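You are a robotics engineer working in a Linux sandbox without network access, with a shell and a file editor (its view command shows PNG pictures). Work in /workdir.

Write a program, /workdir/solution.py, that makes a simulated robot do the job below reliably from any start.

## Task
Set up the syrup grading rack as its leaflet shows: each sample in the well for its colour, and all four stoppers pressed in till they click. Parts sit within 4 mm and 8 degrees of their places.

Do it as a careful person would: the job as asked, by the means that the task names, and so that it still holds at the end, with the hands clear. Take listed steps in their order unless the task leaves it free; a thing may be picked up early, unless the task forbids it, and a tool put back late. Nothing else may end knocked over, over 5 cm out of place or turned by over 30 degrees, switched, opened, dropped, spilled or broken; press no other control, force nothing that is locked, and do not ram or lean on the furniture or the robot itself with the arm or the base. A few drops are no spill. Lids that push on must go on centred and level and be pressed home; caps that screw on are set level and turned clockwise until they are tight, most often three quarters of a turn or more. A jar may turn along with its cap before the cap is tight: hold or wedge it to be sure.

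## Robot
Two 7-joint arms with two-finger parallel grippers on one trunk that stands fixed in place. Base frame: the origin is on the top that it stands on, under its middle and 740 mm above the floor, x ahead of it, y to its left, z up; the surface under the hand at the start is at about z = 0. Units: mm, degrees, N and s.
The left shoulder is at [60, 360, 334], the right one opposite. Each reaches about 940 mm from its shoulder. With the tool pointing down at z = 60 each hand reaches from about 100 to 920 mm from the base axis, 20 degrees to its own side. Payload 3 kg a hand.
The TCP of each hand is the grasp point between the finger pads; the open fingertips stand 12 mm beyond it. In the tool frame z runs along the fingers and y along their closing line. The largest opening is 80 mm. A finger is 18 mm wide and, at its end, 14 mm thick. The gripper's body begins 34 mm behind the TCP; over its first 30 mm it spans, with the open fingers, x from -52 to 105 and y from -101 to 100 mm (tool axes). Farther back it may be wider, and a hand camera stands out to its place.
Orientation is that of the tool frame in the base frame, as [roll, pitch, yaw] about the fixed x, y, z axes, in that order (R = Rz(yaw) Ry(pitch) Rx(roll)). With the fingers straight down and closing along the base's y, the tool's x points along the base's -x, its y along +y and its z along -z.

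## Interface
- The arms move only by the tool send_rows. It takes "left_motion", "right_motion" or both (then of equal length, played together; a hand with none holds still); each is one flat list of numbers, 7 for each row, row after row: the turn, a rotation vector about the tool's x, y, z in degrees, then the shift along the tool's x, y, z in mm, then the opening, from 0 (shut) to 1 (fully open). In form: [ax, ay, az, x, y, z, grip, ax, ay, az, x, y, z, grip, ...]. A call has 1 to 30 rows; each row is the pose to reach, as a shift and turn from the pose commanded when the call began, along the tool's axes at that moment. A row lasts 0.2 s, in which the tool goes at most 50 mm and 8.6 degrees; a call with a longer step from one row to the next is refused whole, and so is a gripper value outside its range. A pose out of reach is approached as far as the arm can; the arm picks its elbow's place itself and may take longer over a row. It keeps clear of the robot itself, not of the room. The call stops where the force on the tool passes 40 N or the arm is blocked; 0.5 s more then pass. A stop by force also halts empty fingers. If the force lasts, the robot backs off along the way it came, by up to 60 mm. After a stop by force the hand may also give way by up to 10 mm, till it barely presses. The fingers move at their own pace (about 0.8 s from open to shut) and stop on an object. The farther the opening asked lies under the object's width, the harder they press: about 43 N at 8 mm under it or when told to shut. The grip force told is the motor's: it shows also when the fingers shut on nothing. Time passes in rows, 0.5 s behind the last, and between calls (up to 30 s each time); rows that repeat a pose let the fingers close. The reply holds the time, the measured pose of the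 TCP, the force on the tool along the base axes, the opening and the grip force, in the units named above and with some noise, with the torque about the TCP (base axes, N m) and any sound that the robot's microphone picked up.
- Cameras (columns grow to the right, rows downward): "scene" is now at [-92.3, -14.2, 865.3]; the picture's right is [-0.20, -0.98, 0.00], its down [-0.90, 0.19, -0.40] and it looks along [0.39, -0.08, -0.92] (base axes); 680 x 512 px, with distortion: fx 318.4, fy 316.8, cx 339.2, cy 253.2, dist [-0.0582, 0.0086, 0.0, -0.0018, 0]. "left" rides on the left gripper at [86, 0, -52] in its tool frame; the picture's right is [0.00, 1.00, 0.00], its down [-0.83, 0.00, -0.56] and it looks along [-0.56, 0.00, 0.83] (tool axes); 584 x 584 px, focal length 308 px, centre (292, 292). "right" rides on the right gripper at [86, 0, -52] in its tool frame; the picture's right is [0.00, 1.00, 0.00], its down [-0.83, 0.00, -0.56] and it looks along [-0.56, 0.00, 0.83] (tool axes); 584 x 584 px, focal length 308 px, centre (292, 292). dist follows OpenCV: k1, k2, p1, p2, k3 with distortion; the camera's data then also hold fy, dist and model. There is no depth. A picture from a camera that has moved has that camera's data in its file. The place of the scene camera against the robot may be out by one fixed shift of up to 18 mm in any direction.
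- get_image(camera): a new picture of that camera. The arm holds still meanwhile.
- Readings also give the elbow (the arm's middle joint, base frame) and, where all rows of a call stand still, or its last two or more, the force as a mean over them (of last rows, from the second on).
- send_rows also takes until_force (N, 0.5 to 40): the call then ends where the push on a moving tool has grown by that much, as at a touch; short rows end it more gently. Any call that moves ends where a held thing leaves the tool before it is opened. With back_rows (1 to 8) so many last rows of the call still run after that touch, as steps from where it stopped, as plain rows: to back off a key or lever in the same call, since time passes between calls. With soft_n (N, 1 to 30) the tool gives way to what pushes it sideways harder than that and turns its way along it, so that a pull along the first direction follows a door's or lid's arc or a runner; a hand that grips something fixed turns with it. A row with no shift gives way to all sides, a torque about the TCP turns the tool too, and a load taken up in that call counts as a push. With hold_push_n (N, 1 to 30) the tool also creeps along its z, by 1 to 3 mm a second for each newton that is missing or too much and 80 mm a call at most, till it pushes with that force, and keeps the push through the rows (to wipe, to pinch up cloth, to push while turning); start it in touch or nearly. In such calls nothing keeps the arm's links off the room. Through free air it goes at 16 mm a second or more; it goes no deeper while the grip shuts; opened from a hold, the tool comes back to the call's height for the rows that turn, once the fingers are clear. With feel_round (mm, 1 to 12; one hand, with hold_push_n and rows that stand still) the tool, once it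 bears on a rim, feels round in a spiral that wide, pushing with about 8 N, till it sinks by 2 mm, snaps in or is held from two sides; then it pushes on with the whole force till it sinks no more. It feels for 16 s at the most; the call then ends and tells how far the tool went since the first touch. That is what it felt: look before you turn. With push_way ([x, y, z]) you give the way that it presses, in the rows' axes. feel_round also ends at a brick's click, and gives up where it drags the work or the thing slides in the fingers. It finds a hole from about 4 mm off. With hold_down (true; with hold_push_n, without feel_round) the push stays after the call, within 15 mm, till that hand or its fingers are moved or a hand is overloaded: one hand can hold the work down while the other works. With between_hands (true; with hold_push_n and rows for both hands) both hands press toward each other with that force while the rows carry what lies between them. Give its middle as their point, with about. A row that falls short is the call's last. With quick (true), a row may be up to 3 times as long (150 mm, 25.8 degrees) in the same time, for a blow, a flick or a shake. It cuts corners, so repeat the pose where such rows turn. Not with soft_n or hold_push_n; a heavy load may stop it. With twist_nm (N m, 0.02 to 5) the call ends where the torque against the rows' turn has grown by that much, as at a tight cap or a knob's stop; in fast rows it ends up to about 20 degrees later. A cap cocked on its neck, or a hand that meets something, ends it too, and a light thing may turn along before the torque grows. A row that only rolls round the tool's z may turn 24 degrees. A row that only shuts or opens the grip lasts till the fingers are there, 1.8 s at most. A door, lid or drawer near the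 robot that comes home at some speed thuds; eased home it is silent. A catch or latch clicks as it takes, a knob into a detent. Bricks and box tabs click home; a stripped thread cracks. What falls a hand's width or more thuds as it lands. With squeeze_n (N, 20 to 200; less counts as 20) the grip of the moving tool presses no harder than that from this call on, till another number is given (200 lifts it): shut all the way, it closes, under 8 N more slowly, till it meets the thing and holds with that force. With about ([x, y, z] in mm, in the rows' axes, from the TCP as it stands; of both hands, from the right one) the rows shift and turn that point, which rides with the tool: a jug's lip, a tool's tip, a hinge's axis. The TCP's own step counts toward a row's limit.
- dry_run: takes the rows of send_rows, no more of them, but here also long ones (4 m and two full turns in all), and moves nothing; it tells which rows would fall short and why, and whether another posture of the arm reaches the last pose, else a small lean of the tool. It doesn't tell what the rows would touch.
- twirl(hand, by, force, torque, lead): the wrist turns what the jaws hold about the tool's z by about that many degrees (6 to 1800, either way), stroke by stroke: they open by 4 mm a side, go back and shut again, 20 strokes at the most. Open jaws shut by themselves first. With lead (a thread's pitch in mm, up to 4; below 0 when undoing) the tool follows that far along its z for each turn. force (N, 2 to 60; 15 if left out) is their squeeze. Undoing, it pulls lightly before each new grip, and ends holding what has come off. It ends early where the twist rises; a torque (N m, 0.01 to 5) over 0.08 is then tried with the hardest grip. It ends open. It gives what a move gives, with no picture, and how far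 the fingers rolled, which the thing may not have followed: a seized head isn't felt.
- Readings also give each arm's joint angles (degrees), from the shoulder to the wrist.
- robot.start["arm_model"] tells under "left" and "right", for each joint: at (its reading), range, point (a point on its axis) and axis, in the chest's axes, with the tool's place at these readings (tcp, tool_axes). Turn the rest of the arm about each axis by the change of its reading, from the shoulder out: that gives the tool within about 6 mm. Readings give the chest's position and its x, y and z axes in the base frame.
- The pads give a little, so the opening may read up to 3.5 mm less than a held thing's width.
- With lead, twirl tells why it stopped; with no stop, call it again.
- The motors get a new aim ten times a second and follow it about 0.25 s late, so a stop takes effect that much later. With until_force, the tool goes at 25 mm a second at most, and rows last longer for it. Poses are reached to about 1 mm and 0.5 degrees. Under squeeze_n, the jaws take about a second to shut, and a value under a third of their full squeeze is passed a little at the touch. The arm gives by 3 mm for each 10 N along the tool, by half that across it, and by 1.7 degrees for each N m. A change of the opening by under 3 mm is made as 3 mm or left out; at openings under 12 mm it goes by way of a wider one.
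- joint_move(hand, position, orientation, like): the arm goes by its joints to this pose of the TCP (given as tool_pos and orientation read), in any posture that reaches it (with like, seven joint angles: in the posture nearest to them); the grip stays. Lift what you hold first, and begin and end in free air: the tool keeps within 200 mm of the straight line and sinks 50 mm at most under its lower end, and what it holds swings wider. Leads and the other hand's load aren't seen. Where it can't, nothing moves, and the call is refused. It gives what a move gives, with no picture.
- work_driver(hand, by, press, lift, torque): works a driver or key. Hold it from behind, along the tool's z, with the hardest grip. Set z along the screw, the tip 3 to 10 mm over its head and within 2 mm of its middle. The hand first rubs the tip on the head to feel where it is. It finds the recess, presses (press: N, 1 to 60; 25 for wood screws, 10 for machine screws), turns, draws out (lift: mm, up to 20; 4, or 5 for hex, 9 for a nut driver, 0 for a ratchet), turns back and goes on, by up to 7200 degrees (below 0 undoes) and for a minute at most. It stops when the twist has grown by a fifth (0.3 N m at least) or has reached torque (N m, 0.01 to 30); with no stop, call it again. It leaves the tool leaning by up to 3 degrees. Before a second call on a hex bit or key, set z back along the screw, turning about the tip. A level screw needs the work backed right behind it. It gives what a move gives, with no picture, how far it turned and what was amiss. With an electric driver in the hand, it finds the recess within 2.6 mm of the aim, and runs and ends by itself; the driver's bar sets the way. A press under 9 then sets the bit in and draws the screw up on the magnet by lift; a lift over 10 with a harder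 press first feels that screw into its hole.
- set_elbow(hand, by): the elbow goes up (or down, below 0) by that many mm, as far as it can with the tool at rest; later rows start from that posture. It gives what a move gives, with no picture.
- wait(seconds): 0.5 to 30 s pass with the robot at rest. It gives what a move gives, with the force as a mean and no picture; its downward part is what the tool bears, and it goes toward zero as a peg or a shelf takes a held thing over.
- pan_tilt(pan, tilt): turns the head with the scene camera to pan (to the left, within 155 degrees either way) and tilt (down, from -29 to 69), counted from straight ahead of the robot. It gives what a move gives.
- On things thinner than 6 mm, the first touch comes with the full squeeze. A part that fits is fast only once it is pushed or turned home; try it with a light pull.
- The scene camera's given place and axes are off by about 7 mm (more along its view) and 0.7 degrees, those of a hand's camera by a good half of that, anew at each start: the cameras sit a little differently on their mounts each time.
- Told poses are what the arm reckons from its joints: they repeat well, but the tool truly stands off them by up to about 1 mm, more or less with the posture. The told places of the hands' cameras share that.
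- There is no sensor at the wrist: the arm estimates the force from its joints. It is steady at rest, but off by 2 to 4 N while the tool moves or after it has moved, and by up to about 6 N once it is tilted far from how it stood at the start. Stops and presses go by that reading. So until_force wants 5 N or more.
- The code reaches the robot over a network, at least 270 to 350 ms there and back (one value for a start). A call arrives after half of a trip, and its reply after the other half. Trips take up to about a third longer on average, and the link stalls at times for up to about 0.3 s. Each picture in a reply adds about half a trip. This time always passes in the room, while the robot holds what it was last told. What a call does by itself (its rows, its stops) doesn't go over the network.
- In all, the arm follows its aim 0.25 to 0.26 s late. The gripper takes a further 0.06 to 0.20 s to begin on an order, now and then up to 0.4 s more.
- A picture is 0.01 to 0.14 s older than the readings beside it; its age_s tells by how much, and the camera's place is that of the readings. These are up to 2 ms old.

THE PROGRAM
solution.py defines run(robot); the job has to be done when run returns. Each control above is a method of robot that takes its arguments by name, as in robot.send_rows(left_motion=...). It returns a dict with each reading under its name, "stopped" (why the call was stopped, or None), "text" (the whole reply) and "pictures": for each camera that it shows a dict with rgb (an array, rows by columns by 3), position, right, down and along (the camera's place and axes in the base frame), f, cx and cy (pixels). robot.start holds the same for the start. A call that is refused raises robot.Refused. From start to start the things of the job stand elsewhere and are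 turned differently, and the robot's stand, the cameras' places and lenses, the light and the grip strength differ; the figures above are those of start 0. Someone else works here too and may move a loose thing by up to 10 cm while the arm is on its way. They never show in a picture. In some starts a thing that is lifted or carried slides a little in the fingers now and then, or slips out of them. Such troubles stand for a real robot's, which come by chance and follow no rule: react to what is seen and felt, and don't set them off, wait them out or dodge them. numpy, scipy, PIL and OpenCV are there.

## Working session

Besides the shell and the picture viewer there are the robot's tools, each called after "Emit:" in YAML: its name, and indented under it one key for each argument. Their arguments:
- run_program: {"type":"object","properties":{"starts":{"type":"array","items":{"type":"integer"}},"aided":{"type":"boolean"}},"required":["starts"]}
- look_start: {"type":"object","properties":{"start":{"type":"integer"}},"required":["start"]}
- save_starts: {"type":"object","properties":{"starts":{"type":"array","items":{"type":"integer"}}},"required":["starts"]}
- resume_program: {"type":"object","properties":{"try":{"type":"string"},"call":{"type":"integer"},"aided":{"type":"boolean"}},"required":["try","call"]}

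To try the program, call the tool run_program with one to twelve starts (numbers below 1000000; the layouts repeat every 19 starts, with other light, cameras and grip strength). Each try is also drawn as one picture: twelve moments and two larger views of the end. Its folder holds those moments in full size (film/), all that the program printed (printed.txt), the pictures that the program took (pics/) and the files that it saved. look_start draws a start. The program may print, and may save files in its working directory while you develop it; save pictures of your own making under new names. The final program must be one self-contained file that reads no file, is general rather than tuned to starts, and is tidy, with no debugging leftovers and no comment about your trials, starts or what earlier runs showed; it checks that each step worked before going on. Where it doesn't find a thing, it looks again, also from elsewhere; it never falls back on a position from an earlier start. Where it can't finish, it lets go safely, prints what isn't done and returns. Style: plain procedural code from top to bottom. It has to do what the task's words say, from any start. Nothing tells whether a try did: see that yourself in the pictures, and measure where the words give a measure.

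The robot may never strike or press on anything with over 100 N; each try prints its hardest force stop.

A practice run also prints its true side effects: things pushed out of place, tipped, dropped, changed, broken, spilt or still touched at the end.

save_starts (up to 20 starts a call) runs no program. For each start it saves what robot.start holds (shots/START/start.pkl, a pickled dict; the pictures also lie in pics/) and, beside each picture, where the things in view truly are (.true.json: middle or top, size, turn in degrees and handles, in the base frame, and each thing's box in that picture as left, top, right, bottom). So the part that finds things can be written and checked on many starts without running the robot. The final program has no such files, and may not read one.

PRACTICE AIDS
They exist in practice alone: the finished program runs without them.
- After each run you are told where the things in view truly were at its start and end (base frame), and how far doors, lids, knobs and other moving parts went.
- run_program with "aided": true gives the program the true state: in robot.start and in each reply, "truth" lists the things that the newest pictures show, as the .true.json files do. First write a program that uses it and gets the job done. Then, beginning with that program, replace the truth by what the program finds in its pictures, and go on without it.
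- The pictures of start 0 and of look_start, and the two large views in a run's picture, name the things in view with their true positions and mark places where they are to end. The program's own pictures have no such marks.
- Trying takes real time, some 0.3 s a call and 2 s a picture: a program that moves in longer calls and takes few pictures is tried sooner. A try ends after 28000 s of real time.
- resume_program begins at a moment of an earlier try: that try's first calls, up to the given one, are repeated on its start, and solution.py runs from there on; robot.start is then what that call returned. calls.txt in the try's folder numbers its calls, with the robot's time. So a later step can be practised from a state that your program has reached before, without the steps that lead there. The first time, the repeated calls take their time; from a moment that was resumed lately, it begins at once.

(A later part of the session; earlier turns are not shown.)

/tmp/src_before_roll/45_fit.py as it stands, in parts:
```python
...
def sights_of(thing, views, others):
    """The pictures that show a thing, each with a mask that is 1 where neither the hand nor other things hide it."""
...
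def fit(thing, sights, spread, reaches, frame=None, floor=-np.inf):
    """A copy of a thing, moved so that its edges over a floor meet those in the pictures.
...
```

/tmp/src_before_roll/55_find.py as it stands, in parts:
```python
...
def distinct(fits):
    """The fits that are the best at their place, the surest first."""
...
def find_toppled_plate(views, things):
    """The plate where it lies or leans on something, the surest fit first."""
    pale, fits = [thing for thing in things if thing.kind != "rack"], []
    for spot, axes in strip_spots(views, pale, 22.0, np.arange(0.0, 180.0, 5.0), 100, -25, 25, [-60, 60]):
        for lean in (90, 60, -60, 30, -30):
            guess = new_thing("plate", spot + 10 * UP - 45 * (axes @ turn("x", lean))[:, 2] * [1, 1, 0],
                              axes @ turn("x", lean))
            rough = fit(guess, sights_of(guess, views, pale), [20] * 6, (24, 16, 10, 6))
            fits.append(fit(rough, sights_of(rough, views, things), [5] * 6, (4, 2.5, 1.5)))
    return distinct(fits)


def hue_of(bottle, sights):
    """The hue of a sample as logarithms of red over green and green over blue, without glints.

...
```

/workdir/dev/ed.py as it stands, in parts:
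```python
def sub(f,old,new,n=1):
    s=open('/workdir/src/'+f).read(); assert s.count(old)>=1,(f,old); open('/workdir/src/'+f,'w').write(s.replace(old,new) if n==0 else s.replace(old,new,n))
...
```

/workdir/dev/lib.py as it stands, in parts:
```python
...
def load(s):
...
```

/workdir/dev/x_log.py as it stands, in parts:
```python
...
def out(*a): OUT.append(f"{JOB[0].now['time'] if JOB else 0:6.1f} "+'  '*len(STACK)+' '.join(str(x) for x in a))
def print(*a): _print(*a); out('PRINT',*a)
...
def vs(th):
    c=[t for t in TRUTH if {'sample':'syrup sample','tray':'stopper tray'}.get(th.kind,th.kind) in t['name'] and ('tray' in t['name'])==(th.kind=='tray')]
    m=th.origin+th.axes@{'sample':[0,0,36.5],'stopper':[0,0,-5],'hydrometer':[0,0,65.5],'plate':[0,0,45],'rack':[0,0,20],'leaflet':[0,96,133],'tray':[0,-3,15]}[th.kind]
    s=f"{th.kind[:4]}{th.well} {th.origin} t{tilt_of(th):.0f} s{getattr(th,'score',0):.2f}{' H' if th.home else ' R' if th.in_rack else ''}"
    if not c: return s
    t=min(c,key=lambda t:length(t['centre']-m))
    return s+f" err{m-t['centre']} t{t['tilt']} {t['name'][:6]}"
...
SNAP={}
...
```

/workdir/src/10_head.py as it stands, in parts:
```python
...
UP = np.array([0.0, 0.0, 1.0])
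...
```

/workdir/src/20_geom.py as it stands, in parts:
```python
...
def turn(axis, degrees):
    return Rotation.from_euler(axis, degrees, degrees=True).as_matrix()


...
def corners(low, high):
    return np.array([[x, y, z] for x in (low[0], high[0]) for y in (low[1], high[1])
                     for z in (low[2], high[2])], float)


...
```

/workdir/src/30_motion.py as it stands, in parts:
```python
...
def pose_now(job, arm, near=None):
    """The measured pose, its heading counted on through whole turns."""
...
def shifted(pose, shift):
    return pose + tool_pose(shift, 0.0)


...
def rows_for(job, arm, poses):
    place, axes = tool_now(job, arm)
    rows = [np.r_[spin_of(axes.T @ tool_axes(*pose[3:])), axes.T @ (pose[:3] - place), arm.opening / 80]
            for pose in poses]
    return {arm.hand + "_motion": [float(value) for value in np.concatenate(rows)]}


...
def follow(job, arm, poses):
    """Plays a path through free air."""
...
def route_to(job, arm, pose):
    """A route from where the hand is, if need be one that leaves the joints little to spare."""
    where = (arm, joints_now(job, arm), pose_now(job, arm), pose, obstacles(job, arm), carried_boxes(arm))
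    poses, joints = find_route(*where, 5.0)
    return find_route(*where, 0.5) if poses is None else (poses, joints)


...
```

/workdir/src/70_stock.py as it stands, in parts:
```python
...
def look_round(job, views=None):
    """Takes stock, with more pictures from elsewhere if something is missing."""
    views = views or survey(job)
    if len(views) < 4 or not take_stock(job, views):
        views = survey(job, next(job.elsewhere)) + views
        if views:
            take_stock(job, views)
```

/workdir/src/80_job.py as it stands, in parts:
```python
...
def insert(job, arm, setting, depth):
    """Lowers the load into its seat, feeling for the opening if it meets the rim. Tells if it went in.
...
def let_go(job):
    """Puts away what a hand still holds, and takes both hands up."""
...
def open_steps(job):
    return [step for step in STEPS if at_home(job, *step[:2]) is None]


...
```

```bash
cd /workdir; cat dev/x_log.py; echo ------; cat dev/x_drop.py; echo ------; cat dev/resume.py; echo ------; cat dev/run_lib.py; echo -----; cat dev/odd.sh; cat dev/ts.sh; cat dev/t_flat.py
```

```text
import pickle, time, traceback
np.set_printoptions(precision=1, suppress=True, linewidth=170)
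LOG=[]; OUT=[]; STACK=[]; JOB=[]; TRUTH=[]
_print=print
def out(*a): OUT.append(f"{JOB[0].now['time'] if JOB else 0:6.1f} "+'  '*len(STACK)+' '.join(str(x) for x in a))
def print(*a): _print(*a); out('PRINT',*a)
def remember(tr):
    for t in tr:
        for k in [k for k,o in enumerate(TRUTH) if o['name']==t['name'] and (t['name']!='stopper' or length(np.subtract(o['centre'],t['centre']))<10)][::-1]: TRUTH.pop(k)
        TRUTH.append(t)
def vs(th):
    c=[t for t in TRUTH if {'sample':'syrup sample','tray':'stopper tray'}.get(th.kind,th.kind) in t['name'] and ('tray' in t['name'])==(th.kind=='tray')]
    m=th.origin+th.axes@{'sample':[0,0,36.5],'stopper':[0,0,-5],'hydrometer':[0,0,65.5],'plate':[0,0,45],'rack':[0,0,20],'leaflet':[0,96,133],'tray':[0,-3,15]}[th.kind]
    s=f"{th.kind[:4]}{th.well} {th.origin} t{tilt_of(th):.0f} s{getattr(th,'score',0):.2f}{' H' if th.home else ' R' if th.in_rack else ''}"
    if not c: return s
    t=min(c,key=lambda t:length(t['centre']-m))
    return s+f" err{m-t['centre']} t{t['tilt']} {t['name'][:6]}"
def look(job,arm):
    r=job.robot.get_image(camera=arm.hand); tr=r.get('truth',[]); remember(tr)
    LOG.append(dict(tag='survey' if 'survey' in STACK else 'calib' if 'get_bearings' in STACK else tuple(STACK[-1:]),cam=arm.hand,pic=r['pictures'][arm.hand],truth=tr,now={k:v for k,v in job.now.items() if k not in('pictures','truth','text')}))
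    out('look',len(LOG)-1)
    return view_of(r['pictures'][arm.hand], arm, *tool_now(job, arm), width_now(job, arm))
def state(job,arm):
    n=job.now; extra=[l for l in n['text'].split('\n') if not l.startswith(('left_','right_','time','chest','head')) and 'allow a turn' not in l]
    return f"{pose_now(job,arm)} F{n[arm.hand+'_ft_force']} M{n[arm.hand+'_moment']} w{n[arm.hand+'_grip_width']} "+' '.join(extra).replace('the force on the tool changed by as much as was asked; the commanded pose now lies on the row\'s line, as far along as the tool got','F')[:220]
def show_plan(p): return None if p is None else f"{p.arm.hand} {p.search} {p.settings_for.__name__[9:]} c{p.cost:.0f} g{p.grasp} o{p.opening} s{p.setting}"
def traced(name,after=None):
    f=globals()[name]
    def g(*a,**k):
        if a and hasattr(a[0],'robot') and not JOB: JOB.append(a[0])
        STACK.append(name)
        try: r=f(*a,**k)
        except Setback as e:
            if not hasattr(e,'told'): e.told=1; out('SETBACK in',name,e)
            raise
        finally: STACK.pop()
        if after: out(name,after(r,*a))
        return r
    globals()[name]=g
for n in ('survey','get_bearings','close_looks','put_in_rack','put_down','press_stopper','let_go','check_neighbours'): traced(n)
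traced('take_stock',lambda r,job,v:str(r)+''.join('\n          '+vs(t) for t in job.things if not t.home)+f'\n          bare {[s for s,_ in job.bare]} clutter {len(job.clutter)}')
traced('plan_for',lambda r,job,t:vs(t)+' '+show_plan(r))
traced('prepare',lambda r,*a:show_plan(r))
traced('relocate',lambda r,job,t,v:vs(t))
traced('take',lambda r,job,p:state(job,p.arm))
traced('look_at_load',lambda r,job,arm:vs(arm.load.thing))
traced('fit_rack',lambda r,*a:vs(r))
traced('setting_near',lambda r,*a:r)
traced('lower',lambda r,job,arm,*a:state(job,arm))
traced('feel_round',lambda r,job,arm,*a:state(job,arm))
traced('check_seat',lambda r,job,t,v:f'{r} '+vs(t))
traced('calibrate',lambda r,arm,*a:f'{r} {arm.mount}')
LIMIT=[1100]
class Wrap:
    def __init__(s,r): s.r=r; s.start=r.start; s.Refused=r.Refused; s.n=0
    def __getattr__(s,k):
        f=getattr(s.r,k)
        def g(**a):
            s.n+=1
            if s.n>LIMIT[0]: raise RuntimeError('call limit')
            try: r=f(**a)
            except s.Refused as e: out('REFUSED',k,str(e)[:150]); raise
            t=r['text']
            if k=='dry_run' and 'fall short' in t: out('DRY',t[:420].replace('\n',' ').replace('hand would fall short','').split('degrees')[0])
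            if k=='send_rows' and 'until_force' not in a and 'hold_push_n' not in a and (r['stopped'] or 'heard' in t or 'short' in t): out('SEND',' '.join(l for l in t.split('\n') if not l.startswith(('left_','right_','time','chest','head')) and 'allow a turn' not in l)[:200])
            if k=='send_rows' and STACK[-1:]==['take'] and 'until_force' in a and (r['stopped'] or 'short' in t): out('TAKESTOP',r['stopped'],t[-200:])
            return r
        return g
SNAP={}
_do_step=do_step
def do_step(job,*a,**k):
    r=job.robot; job.robot=None; now=job.now; job.now={k:v for k,v in now.items() if k not in('pictures','truth')}
    SNAP[r.n]=pickle.dumps(job); job.robot=r; job.now=now; out('STEP',a[:2],'call',r.n)
    return _do_step(job,*a,**k)
_run=run
def run(robot):
    remember(robot.start.get('truth',[]))
    try: _run(Wrap(robot))
    except Exception: print(traceback.format_exc()[-700:])
    finally:
        pickle.dump(SNAP,open('snap.pkl','wb')); pickle.dump((robot.start,LOG),open('log.pkl','wb')); pickle.dump([a.mount for a in JOB[0].arms],open('mounts.pkl','wb')); open('out.txt','w').write('\n'.join(OUT)+'\n')
------

DROP={('sample',0):1,('sample',1):1,('sample',3):1,('stopper',2):1,('hydrometer',0):1}
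_put=put_in_rack
def put_in_rack(job,arm,setting):
    th=arm.load.thing; key=(th.kind,th.well)
    if DROP.get(key):
        DROP[key]-=1; rng=np.random.default_rng(int(abs(setting[0])*100))
        poses,_=find_route(arm,joints_now(job,arm),pose_now(job,arm),shifted(setting,48*UP),obstacles(job,arm),carried_boxes(arm))
        n=max(3,int(len(poses)*rng.uniform(0.45,0.8))); poses=poses[:min(n,26)]
        poses=[p+[0,0,0,0,min(20,4*i)] for i,p in enumerate(poses)]
        m=rows_for(job,arm,poses); v=m[arm.hand+'_motion']
        for k in (1,2): v[-1-7*(k-1)]=0.7
        job.now=job.robot.send_rows(**m); arm.opening=56; arm.heading=pose_now(job,arm,poses[-1][3])[3]
        job.now=job.robot.wait(seconds=1); out('DROPPED',key,pose_now(job,arm)); arm.load=None
        raise Setback('dropped on purpose')
    return _put(job,arm,setting)
------
import sys,pickle,base64,zlib,subprocess
name,call=sys.argv[1],int(sys.argv[2])
blob=base64.b64encode(zlib.compress(pickle.load(open(f'/workdir/runs/{name}/snap.pkl','rb'))[call])).decode()
open('/tmp/x_resume.py','w').write(f'''
import base64,zlib
def resumed(robot):
    job=pickle.loads(zlib.decompress(base64.b64decode("{blob}"))); job.robot=robot; job.now=robot.start; JOB.append(job)
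    return job
def _run(robot):
    job=resumed(robot); work(job); let_go(job); print('open',open_steps(job))
''')
subprocess.run(['/workdir/dev/build.sh','dev/x_log.py','/tmp/x_resume.py']+sys.argv[3:])
------
from lib import *
def load_run(name):
    st,L=pickle.load(open(f'/workdir/runs/{name}/log.pkl','rb'))
    arms=[new_arm(st,h) for h in HANDS]
    job=Record(now=st,arms=arms,tried=[],things=[],body=robot_points(arms),hues=HUES.copy(),clutter=np.zeros((0,3)),bare=[],doubted=[],clicked=False)
    for a,m in zip(job.arms,pickle.load(open(f'/workdir/runs/{name}/mounts.pkl','rb'))): a.mount=m
    for e in L:
        a=job.arms[HANDS.index(e['cam'])]; n=e['now']
        e['view']=view_of(e['pic'],a,np.array(n[a.hand+'_tool_pos']),turn('xyz',n[a.hand+'_orientation']),n[a.hand+'_grip_width'])
    return job,L
def raw(e,size=584):
    im=np.asarray(e['pic']['rgb']).copy()
    return cv2.resize(im,(size,size),interpolation=cv2.INTER_AREA)
def stocked(name,idx=range(8)):
    """job after the first stock-taking, with the samples put into the rack"""
    job,L=load_run(name)
    views=[L[i]['view'] for i in idx]
    job.rack=thing_of([t for e in L[:8] for t in named(e['truth'],'grading rack')][0]); job.things=[job.rack]
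    take_stock(job,views)
    for t in job.things:
        if t.kind=='sample': t.origin,t.axes=seat_of(job,'sample',t.well),job.rack.axes; t.home=t.in_rack=t.pressed=True
    return job,L
def show_plan(p): return None if p is None else f"{p.arm.hand} {p.search} {p.settings_for.__name__[9:]} c{p.cost:.0f} g{p.grasp} o{p.opening} s{p.setting} j{p.joints.round()}"
def cached(name):
    f=f'/tmp/job_{name}.pkl'
    if not os.path.exists(f):
        job,L=stocked(name); job.now=None; pickle.dump(job,open(f,'wb'))
    return pickle.load(open(f,'rb'))
def stopper_near(job,p): return min((t for t in job.things if t.kind=='stopper'),key=lambda t:length(t.origin[:2]-np.array(p)))
def snap(name,call):
    job=pickle.loads(pickle.load(open(f'/workdir/runs/{name}/snap.pkl','rb'))[call]); job.tried=getattr(job,"tried",getattr(job,"failures",[])); return job
def plan_map(job,extra=(),size=520,centre=(330,0),half=420):
    im=np.full((size,size,3),255,np.uint8); k=size/(2*half)
    def px(P): return np.c_[size/2-(P[:,1]-centre[1])*k,size/2-(P[:,0]-centre[0])*k].round().astype(int)
    for P,col in [(job.body,(150,150,150)),(job.clutter,(0,160,0))]+[(cloud_of(t),{'sample':(255,120,0),'stopper':(150,0,0),'rack':(170,130,90)}.get(t.kind,(80,80,255))) for t in job.things]+[(P,(255,0,255)) for P in extra]:
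        for p in px(P): cv2.circle(im,tuple(p.tolist()),1,col,-1)
    return im
-----
#!/bin/bash
# usage: odd.sh run...   shows the lines of traces that are out of the ordinary
for s in "$@"; do echo "== $s"; grep -E "SETBACK|DRY|TAKESTOP|SEND|check_seat False|relocate|look_at_load|take_stock False|press_stopper" /workdir/runs/$s/out.txt | python3 -c "
import sys,re
n=0
for l in sys.stdin:
    m=re.search(r'err\[([^\]]*)\]',l)
    if m and 'False' not in l and max(abs(float(x)) for x in m[1].split()[:2])<2 and abs(float(m[1].split()[2]))<3: continue
    n+=1
    if n<9: print(re.sub(' +',' ',l.strip())[:150])
"; done
#!/bin/bash
# usage: ts.sh run from to [width]   trace without routine lines; stock lines only for tilted or doubtful things
awk -v a=$2 -v b=$3 '/^ *[0-9]+\.[0-9] /{t=$1+0} t>=a && t<=b' /workdir/runs/$1/out.txt | grep -v 'check_seat True.* H \|bare \[\|tray0\|leaf0\|   rack0\|fit_rack\|setting_near\|PRINT\|look [0-9]*$\|take_stock True\|^          .*\] t[0-4] s0.[5-9]' | sed 's/stopped in row [0-9]* ([a-z]* hand)//; s/  */ /g; s/\[ /[/g; s/\. /  /g;s/  */ /g; s/ M\[[^]]*\]//' | cut -c1-${4:-190}
from sets import *
from PIL import Image
ims=[]
for n in sys.argv[1:]:
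    job,L=load_run(n); s=survey_sets(L)[-1]; views=[L[i]['view'] for i in s]
    S=pickle.load(open(f'/workdir/runs/{n}/snap.pkl','rb')); j=pickle.loads(S[max(S)]); things=[t for t in j.things if t.kind!='plate']
    t0=time.time(); F=find_toppled_plate(views,things)
    print(n,f'{time.time()-t0:.0f}s',[t for t in truth_in(L,s) if 'plate' in t['name']])
    for f in F[:3]: print('  ',round(f.score,2),middle_of(f),(corners((-100,0,0),(100,0,90))[[0,1,4,5]]@f.axes.T+f.origin).round().tolist())
    best=sorted(s,key=lambda i:-share_shown(F[0],L[i]['view'],free_pixels(L[i]['view'])))[:3]
    ims.append(np.hstack([overlay(L[i],F[0],150,340) for i in best]))
    print('   upright finder',[round(f.score,2) for f in find('plate',views,things)])
Image.fromarray(np.vstack(ims)).save('/tmp/v.png')
```

```bash
cd /workdir; cat src/45_fit.py; cat dev/ed.py; df -h /workdir | tail -1; du -sh runs
```

```text
# ---------------------------------------------------------------- fitting shapes to pictures

def with_normal(marks, normal):
    return np.hstack([marks, np.tile(normal, (len(marks), 1))])


def sample_shape():
    square = np.vstack([9.95 * 2 ** 0.5 * way(45.0 + angle) + 5 * way(angle + np.linspace(0, 90, 5))
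                        for angle in (0, 90, 180, 270)])
    body = np.vstack([square + 2.5 * UP, square + 50.4 * UP, lathe([(9.6, 61)])])
    side = with_normal(line_marks((15.1, -10, 50.4), (15.1, 10, 50.4), 10), (1, 0, 0.1))
    shoulder = [(side.reshape(-1, 3) @ turn("z", angle).T).reshape(-1, 9) for angle in (0, 90, 180, 270)]
    rings = [with_normal(ring_marks(0, 0, SAMPLE_TOP, radius, 24), UP) for radius in (9.6, 7.1)]
    return Record(parts=[body, lathe([(9.6, 61), (9.6, SAMPLE_TOP)])], creases=np.vstack(shoulder + rings))


def stopper_shape():
    rings = [with_normal(ring_marks(0, 0, z, radius, count), np.sign(z) * UP)
             for radius, z, count in ((10.05, CAP_HALF, 20), (10.55, -7.0, 14), (5.0, -STOPPER_FOOT, 10))]
    return Record(parts=[lathe([(10.55, -7), (11.6, 0), (11.35, 3.6), (10.05, CAP_HALF)]),
                         lathe([(6, -CAP_HALF), (5, -STOPPER_FOOT)], 16)], creases=np.vstack(rings))


def rack_marks():
    wells = [frame_marks(x, y, RACK_TOP, WELL_HALF, WELL_HALF, 4, 2.5) for x, y in WELLS]
    return np.vstack(wells + [ring_marks(*HOLE, RACK_TOP, HOLE_RADIUS, 20), frame_marks(*SLOT, RACK_TOP, *SLOT_HALF, 6),
                              frame_marks(0, 0, RACK_TOP, *RACK_HALF, 7, 4)])


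SHAPES = {
    "sample": sample_shape(),
    "stopper": stopper_shape(),
    "hydrometer": Record(parts=[lathe([(6.5, 0), (8, 10), (8, 59), (3.7, 68)], 16),
                                lathe([(3.7, 68), (3.7, 129), (2, 131)], 16)], creases=np.zeros((0, 9))),
    "plate": Record(parts=[corners((-100, -2, 0), (100, 2, 90))], creases=np.zeros((0, 9))),
    "rack": Record(parts=[corners((-135, -40, 0), (135, 40, RACK_TOP))], creases=with_normal(rack_marks(), UP)),
    "leaflet": Record(parts=[np.array([[x, y, z] for x in (-210, 210) for y, z in ((0, 0), (123, 265))], float)],
                      creases=np.zeros((0, 9))),
}


def parts_of(thing):
    return [part @ thing.axes.T + thing.origin for part in SHAPES[thing.kind].parts]


def marks_of(view, thing):
    """The outlines and creases that a thing shows to a camera, in the thing's own frame."""
    shape, eye = SHAPES[thing.kind], (view.eye - thing.origin) @ thing.axes
    marks = [shape.creases[((eye - shape.creases[:, :3]) * shape.creases[:, 6:]).sum(1) > 0, :6]]
    nearer = []
    for part in sorted(shape.parts * (thing.kind != "rack"), key=lambda part: length(part.mean(0) - eye)):
        pixels = project(view, part @ thing.axes.T + thing.origin)
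        order = cv2.convexHull(pixels.astype(np.float32), returnPoints=False).ravel()
        sides = np.roll(part[order], -1, 0) - part[order]
        spans = np.minimum(length(np.roll(pixels[order], -1, 0) - pixels[order]), 800) + 1e-6
        ends = np.cumsum(spans)
        stops = np.linspace(0, ends[-1], int(np.clip(ends[-1] / 3, 16, 40 + ends[-1] / 10)), endpoint=False) + 1e-7
        index = np.searchsorted(ends, stops)
        share = 1 - (ends[index] - stops) / spans[index]
        outline = np.hstack([part[order][index] + share[:, None] * sides[index], unit(sides[index])])
        for hull in nearer:
            shown = project(view, outline[:, :3] @ thing.axes.T + thing.origin)
            outline = outline[[cv2.pointPolygonTest(hull, tuple(pixel), True) < -1 for pixel in shown.tolist()]]
        marks.append(outline)
        nearer.append(pixels[order].astype(np.float32))
    return np.vstack(marks)


def middle_of(thing):
    points = np.vstack(parts_of(thing))
    return (points.min(0) + points.max(0)) / 2


def blot_thing(mask, view, thing, above=0.0):
    """Clears the pixels of a mask that a thing covers with what it has above a height."""
    for part in parts_of(thing) if thing.kind in SHAPES else []:
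        if part[:, 2].max() > above and ((part - view.eye) @ view.axes[:, 2]).min() > 5:
            blot(mask, view, np.maximum(part, [-np.inf, -np.inf, above]), 2)


def share_shown(thing, view, free):
    return values_at(free, project(view, cloud_of(thing))).mean()


def sights_of(thing, views, others):
    """The pictures that show a thing, each with a mask that is 1 where neither the hand nor other things hide it."""
    middle, sights = middle_of(thing), []
    clouds = [(other, cloud_of(other)) for other in others if other is not thing]
    nearest = [(other, cloud[length(cloud - middle).argmin()]) for other, cloud in clouds]
    for view in views:
        if (middle - view.eye) @ view.axes[:, 2] > 30 and share_shown(thing, view, free_pixels(view)) > 0:
            free = free_pixels(view).copy()
            for other, point in nearest:
                if thing.kind == "rack" or (view.eye - point) @ (point - middle) > 0:
                    blot_thing(free, view, other, RACK_TOP * (thing.kind == "rack"))
            sights.append((view, free))
    return sights


def plain_sights(thing, views, others, share):
    """The sights that show at least this share of a thing."""
    return [sight for sight in sights_of(thing, views, others) if share_shown(thing, *sight) > share]


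def cap_match(stopper, view, free):
    """How well the dark red pixels round a stopper match its cap, from -1 to 1; NaN where much of the cap is hidden."""
    zoom = 2 * length(stopper.origin - view.eye) / view.focal
    middle, ticks = project(view, stopper.origin), (np.arange(81) - 40) / zoom
    pixels = middle + np.stack(np.meshgrid(ticks, ticks), -1)
    shown = values_at(free, pixels) > 0
    cap, plug = (cv2.convexHull(((project(view, part) - middle) * zoom + 40).round().astype(np.int32))
                 for part in parts_of(stopper))
    expected = cv2.fillConvexPoly(np.zeros((81, 81), np.uint8), cap, 1)
    if (view.eye - stopper.origin) @ stopper.axes[:, 2] < -CAP_HALF:
        cv2.fillConvexPoly(expected, plug, 0)
    if (shown * expected).sum() <= 0.5 * expected.sum():
        return np.nan
    cue = np.log(values_at(view.rgb, pixels)[shown] + 10) @ DARK_RED
    cue = np.clip(cue, *np.percentile(cue, (40, 82)))
    return np.mean((cue - cue.mean()) * expected[shown]) / (max(cue.std(), 0.1) * expected[shown].std() + 1e-6)


def fit(thing, sights, spread, reaches, frame=None, floor=-np.inf):
    """A copy of a thing, moved so that its edges over a floor meet those in the pictures.

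    The spread tells how far it may be off: shifts and turns along its own axes or a frame's. The reaches are in mm.
    The copy's support is the share of its edges that each picture confirms, its score that of all together.
    """
    found, state, spread = Record(**vars(thing)), np.zeros(6), np.array(spread, float)
    frame = thing.axes if frame is None else frame

    def pose(state):
        return spin(frame @ state[3:]) @ thing.axes, thing.origin + frame @ state[:3]

    def errors_in(edge, axes, origin):
        return ((project(edge.view, edge.points @ axes.T + origin) - edge.pixels) * edge.normals).sum(1)

    def misfit(state):
        axes, origin = pose(state)
        return np.concatenate([errors_in(edge, axes, origin) * edge.weights for edge in edges] + [[]])

    for reach in (*reaches, 0.0):
        edges = []
        for view, free in sights:
            marks = marks_of(view, found)
            in_room = moved_marks(marks, found.axes, found.origin)
            pixels_per_mm = view.focal / length(found.origin - view.eye)
            pixels, normals, contrast, visible = find_edges(view, in_room, max(2.0, round(reach * pixels_per_mm)), free)
            visible &= in_room[:, 2] > floor
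            edges.append(Record(view=view, points=marks[visible, :3], pixels=pixels[visible], normals=normals[visible],
                                weights=np.clip(contrast[visible] - 0.25, 0, 1), slack=0.8 + 0.25 * pixels_per_mm))
        if reach:
            state = solve(misfit, state, np.zeros(6), spread, 0.5 + reach * 0.4, 2)
            found.axes, found.origin = pose(state)
    confirmed = [edge.weights * np.exp(-(errors_in(edge, *pose(state)) / edge.slack) ** 2) for edge in edges]
    found.support = np.array([values.sum() / (len(values) + 5) for values in confirmed])
    found.score = sum(map(np.sum, confirmed)) / (sum(map(len, confirmed)) + 10)
    if thing.kind == "stopper":
        matches = np.array([cap_match(found, *sight) for sight in sights])
        found.score = (found.score + np.nansum(matches) / (np.isfinite(matches).sum() + 0.1)) / 2
    return found
def sub(f,old,new,n=1):
    s=open('/workdir/src/'+f).read(); assert s.count(old)>=1,(f,old); open('/workdir/src/'+f,'w').write(s.replace(old,new) if n==0 else s.replace(old,new,n))
def between(f,a,b,new):
    s=open('/workdir/src/'+f).read(); i=s.index(a); j=s.index(b,i) if b else len(s); open('/workdir/src/'+f,'w').write(s[:i]+new+s[j:])
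/dev/vda        252G   12G   70G  14% /
9.9G	runs
```

```bash
cd /workdir; cat > dev/x_drop2.py <<'EOF'

class Done(Exception): pass
_put=put_in_rack
DROPS=[1]
def drop_plate(job,arm,setting,share):
    poses,_=route_to(job,arm,shifted(setting,48*UP))
    n=max(3,int(len(poses)*share)); poses=poses[:n]
    if n>24: follow(job,arm,poses[:n-12]); poses=poses[n-12:]
    m=rows_for(job,arm,poses); v=m[arm.hand+'_motion']
    for k in (1,2): v[-1-7*(k-1)]=0.15
    job.now=job.robot.send_rows(**m); arm.opening=12; arm.heading=pose_now(job,arm,poses[-1][3])[3]
    job.now=job.robot.wait(seconds=1); out('DROPPED',round(share,2),pose_now(job,arm)); arm.load=None
def put_in_rack(job,arm,setting):
    if arm.load.thing.kind=='plate' and DROPS[0]:
        DROPS[0]-=1
        drop_plate(job,arm,setting,np.random.default_rng(int(abs(setting[0])*100)).uniform(0.1,0.9))
        let_go(job); look_round(job)
        for t in job.things:
            if t.kind=='plate':
                print('PLATE',vs(t),(corners((-100,0,0),(100,0,90))[[0,1,4,5]]@t.axes.T+t.origin).round().tolist())
        r=job.robot; job.robot=None; now=job.now; job.now={k:v for k,v in now.items() if k not in('pictures','truth')}
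        SNAP[r.n]=pickle.dumps(job); job.robot=r; job.now=now; out('END call',r.n); print('END call',r.n,[s[2] for s in open_steps(job)])
        raise Done()
    return _put(job,arm,setting)
_run0=_run
def _run(robot):
    try: _run0(robot)
    except Done: pass
EOF
python3 - <<'EOF'
import sys; sys.path.insert(0,'/workdir/dev')
from ed import *
sub('55_find.py','''            fits.append(fit(rough, sights_of(rough, views, things), [5] * 6, (4, 2.5, 1.5)))
    return distinct(fits)
''','''            fits.append(fit(rough, sights_of(rough, views, things), [5] * 6, (4, 2.5, 1.5)))
    for plate in fits:
        if plate.axes[2, 2] < 0:
            plate.origin, plate.axes = plate.origin + 90 * plate.axes[:, 2], plate.axes @ turn("x", 180)
    return distinct(fits)
''')
EOF
dev/build.sh dev/x_log.py dev/x_drop2.py; python3 -c "
used=list(range(12))+list(range(13,23))+[24,26,31,35,38,43,45,51,52,54,60,61,65,77,82,85,86,87,88,91,93,94,107,114,116,117,118,119,121,122,127,128,130,149]+list(range(133,142))
from collections import Counter
print(sorted(Counter(u%19 for u in used).items()))"
```

```text
[(0, 5), (1, 4), (2, 4), (3, 5), (4, 4), (5, 5), (6, 3), (7, 5), (8, 4), (9, 2), (10, 2), (11, 2), (12, 3), (13, 3), (14, 3), (15, 2), (16, 5), (17, 2), (18, 2)]
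```

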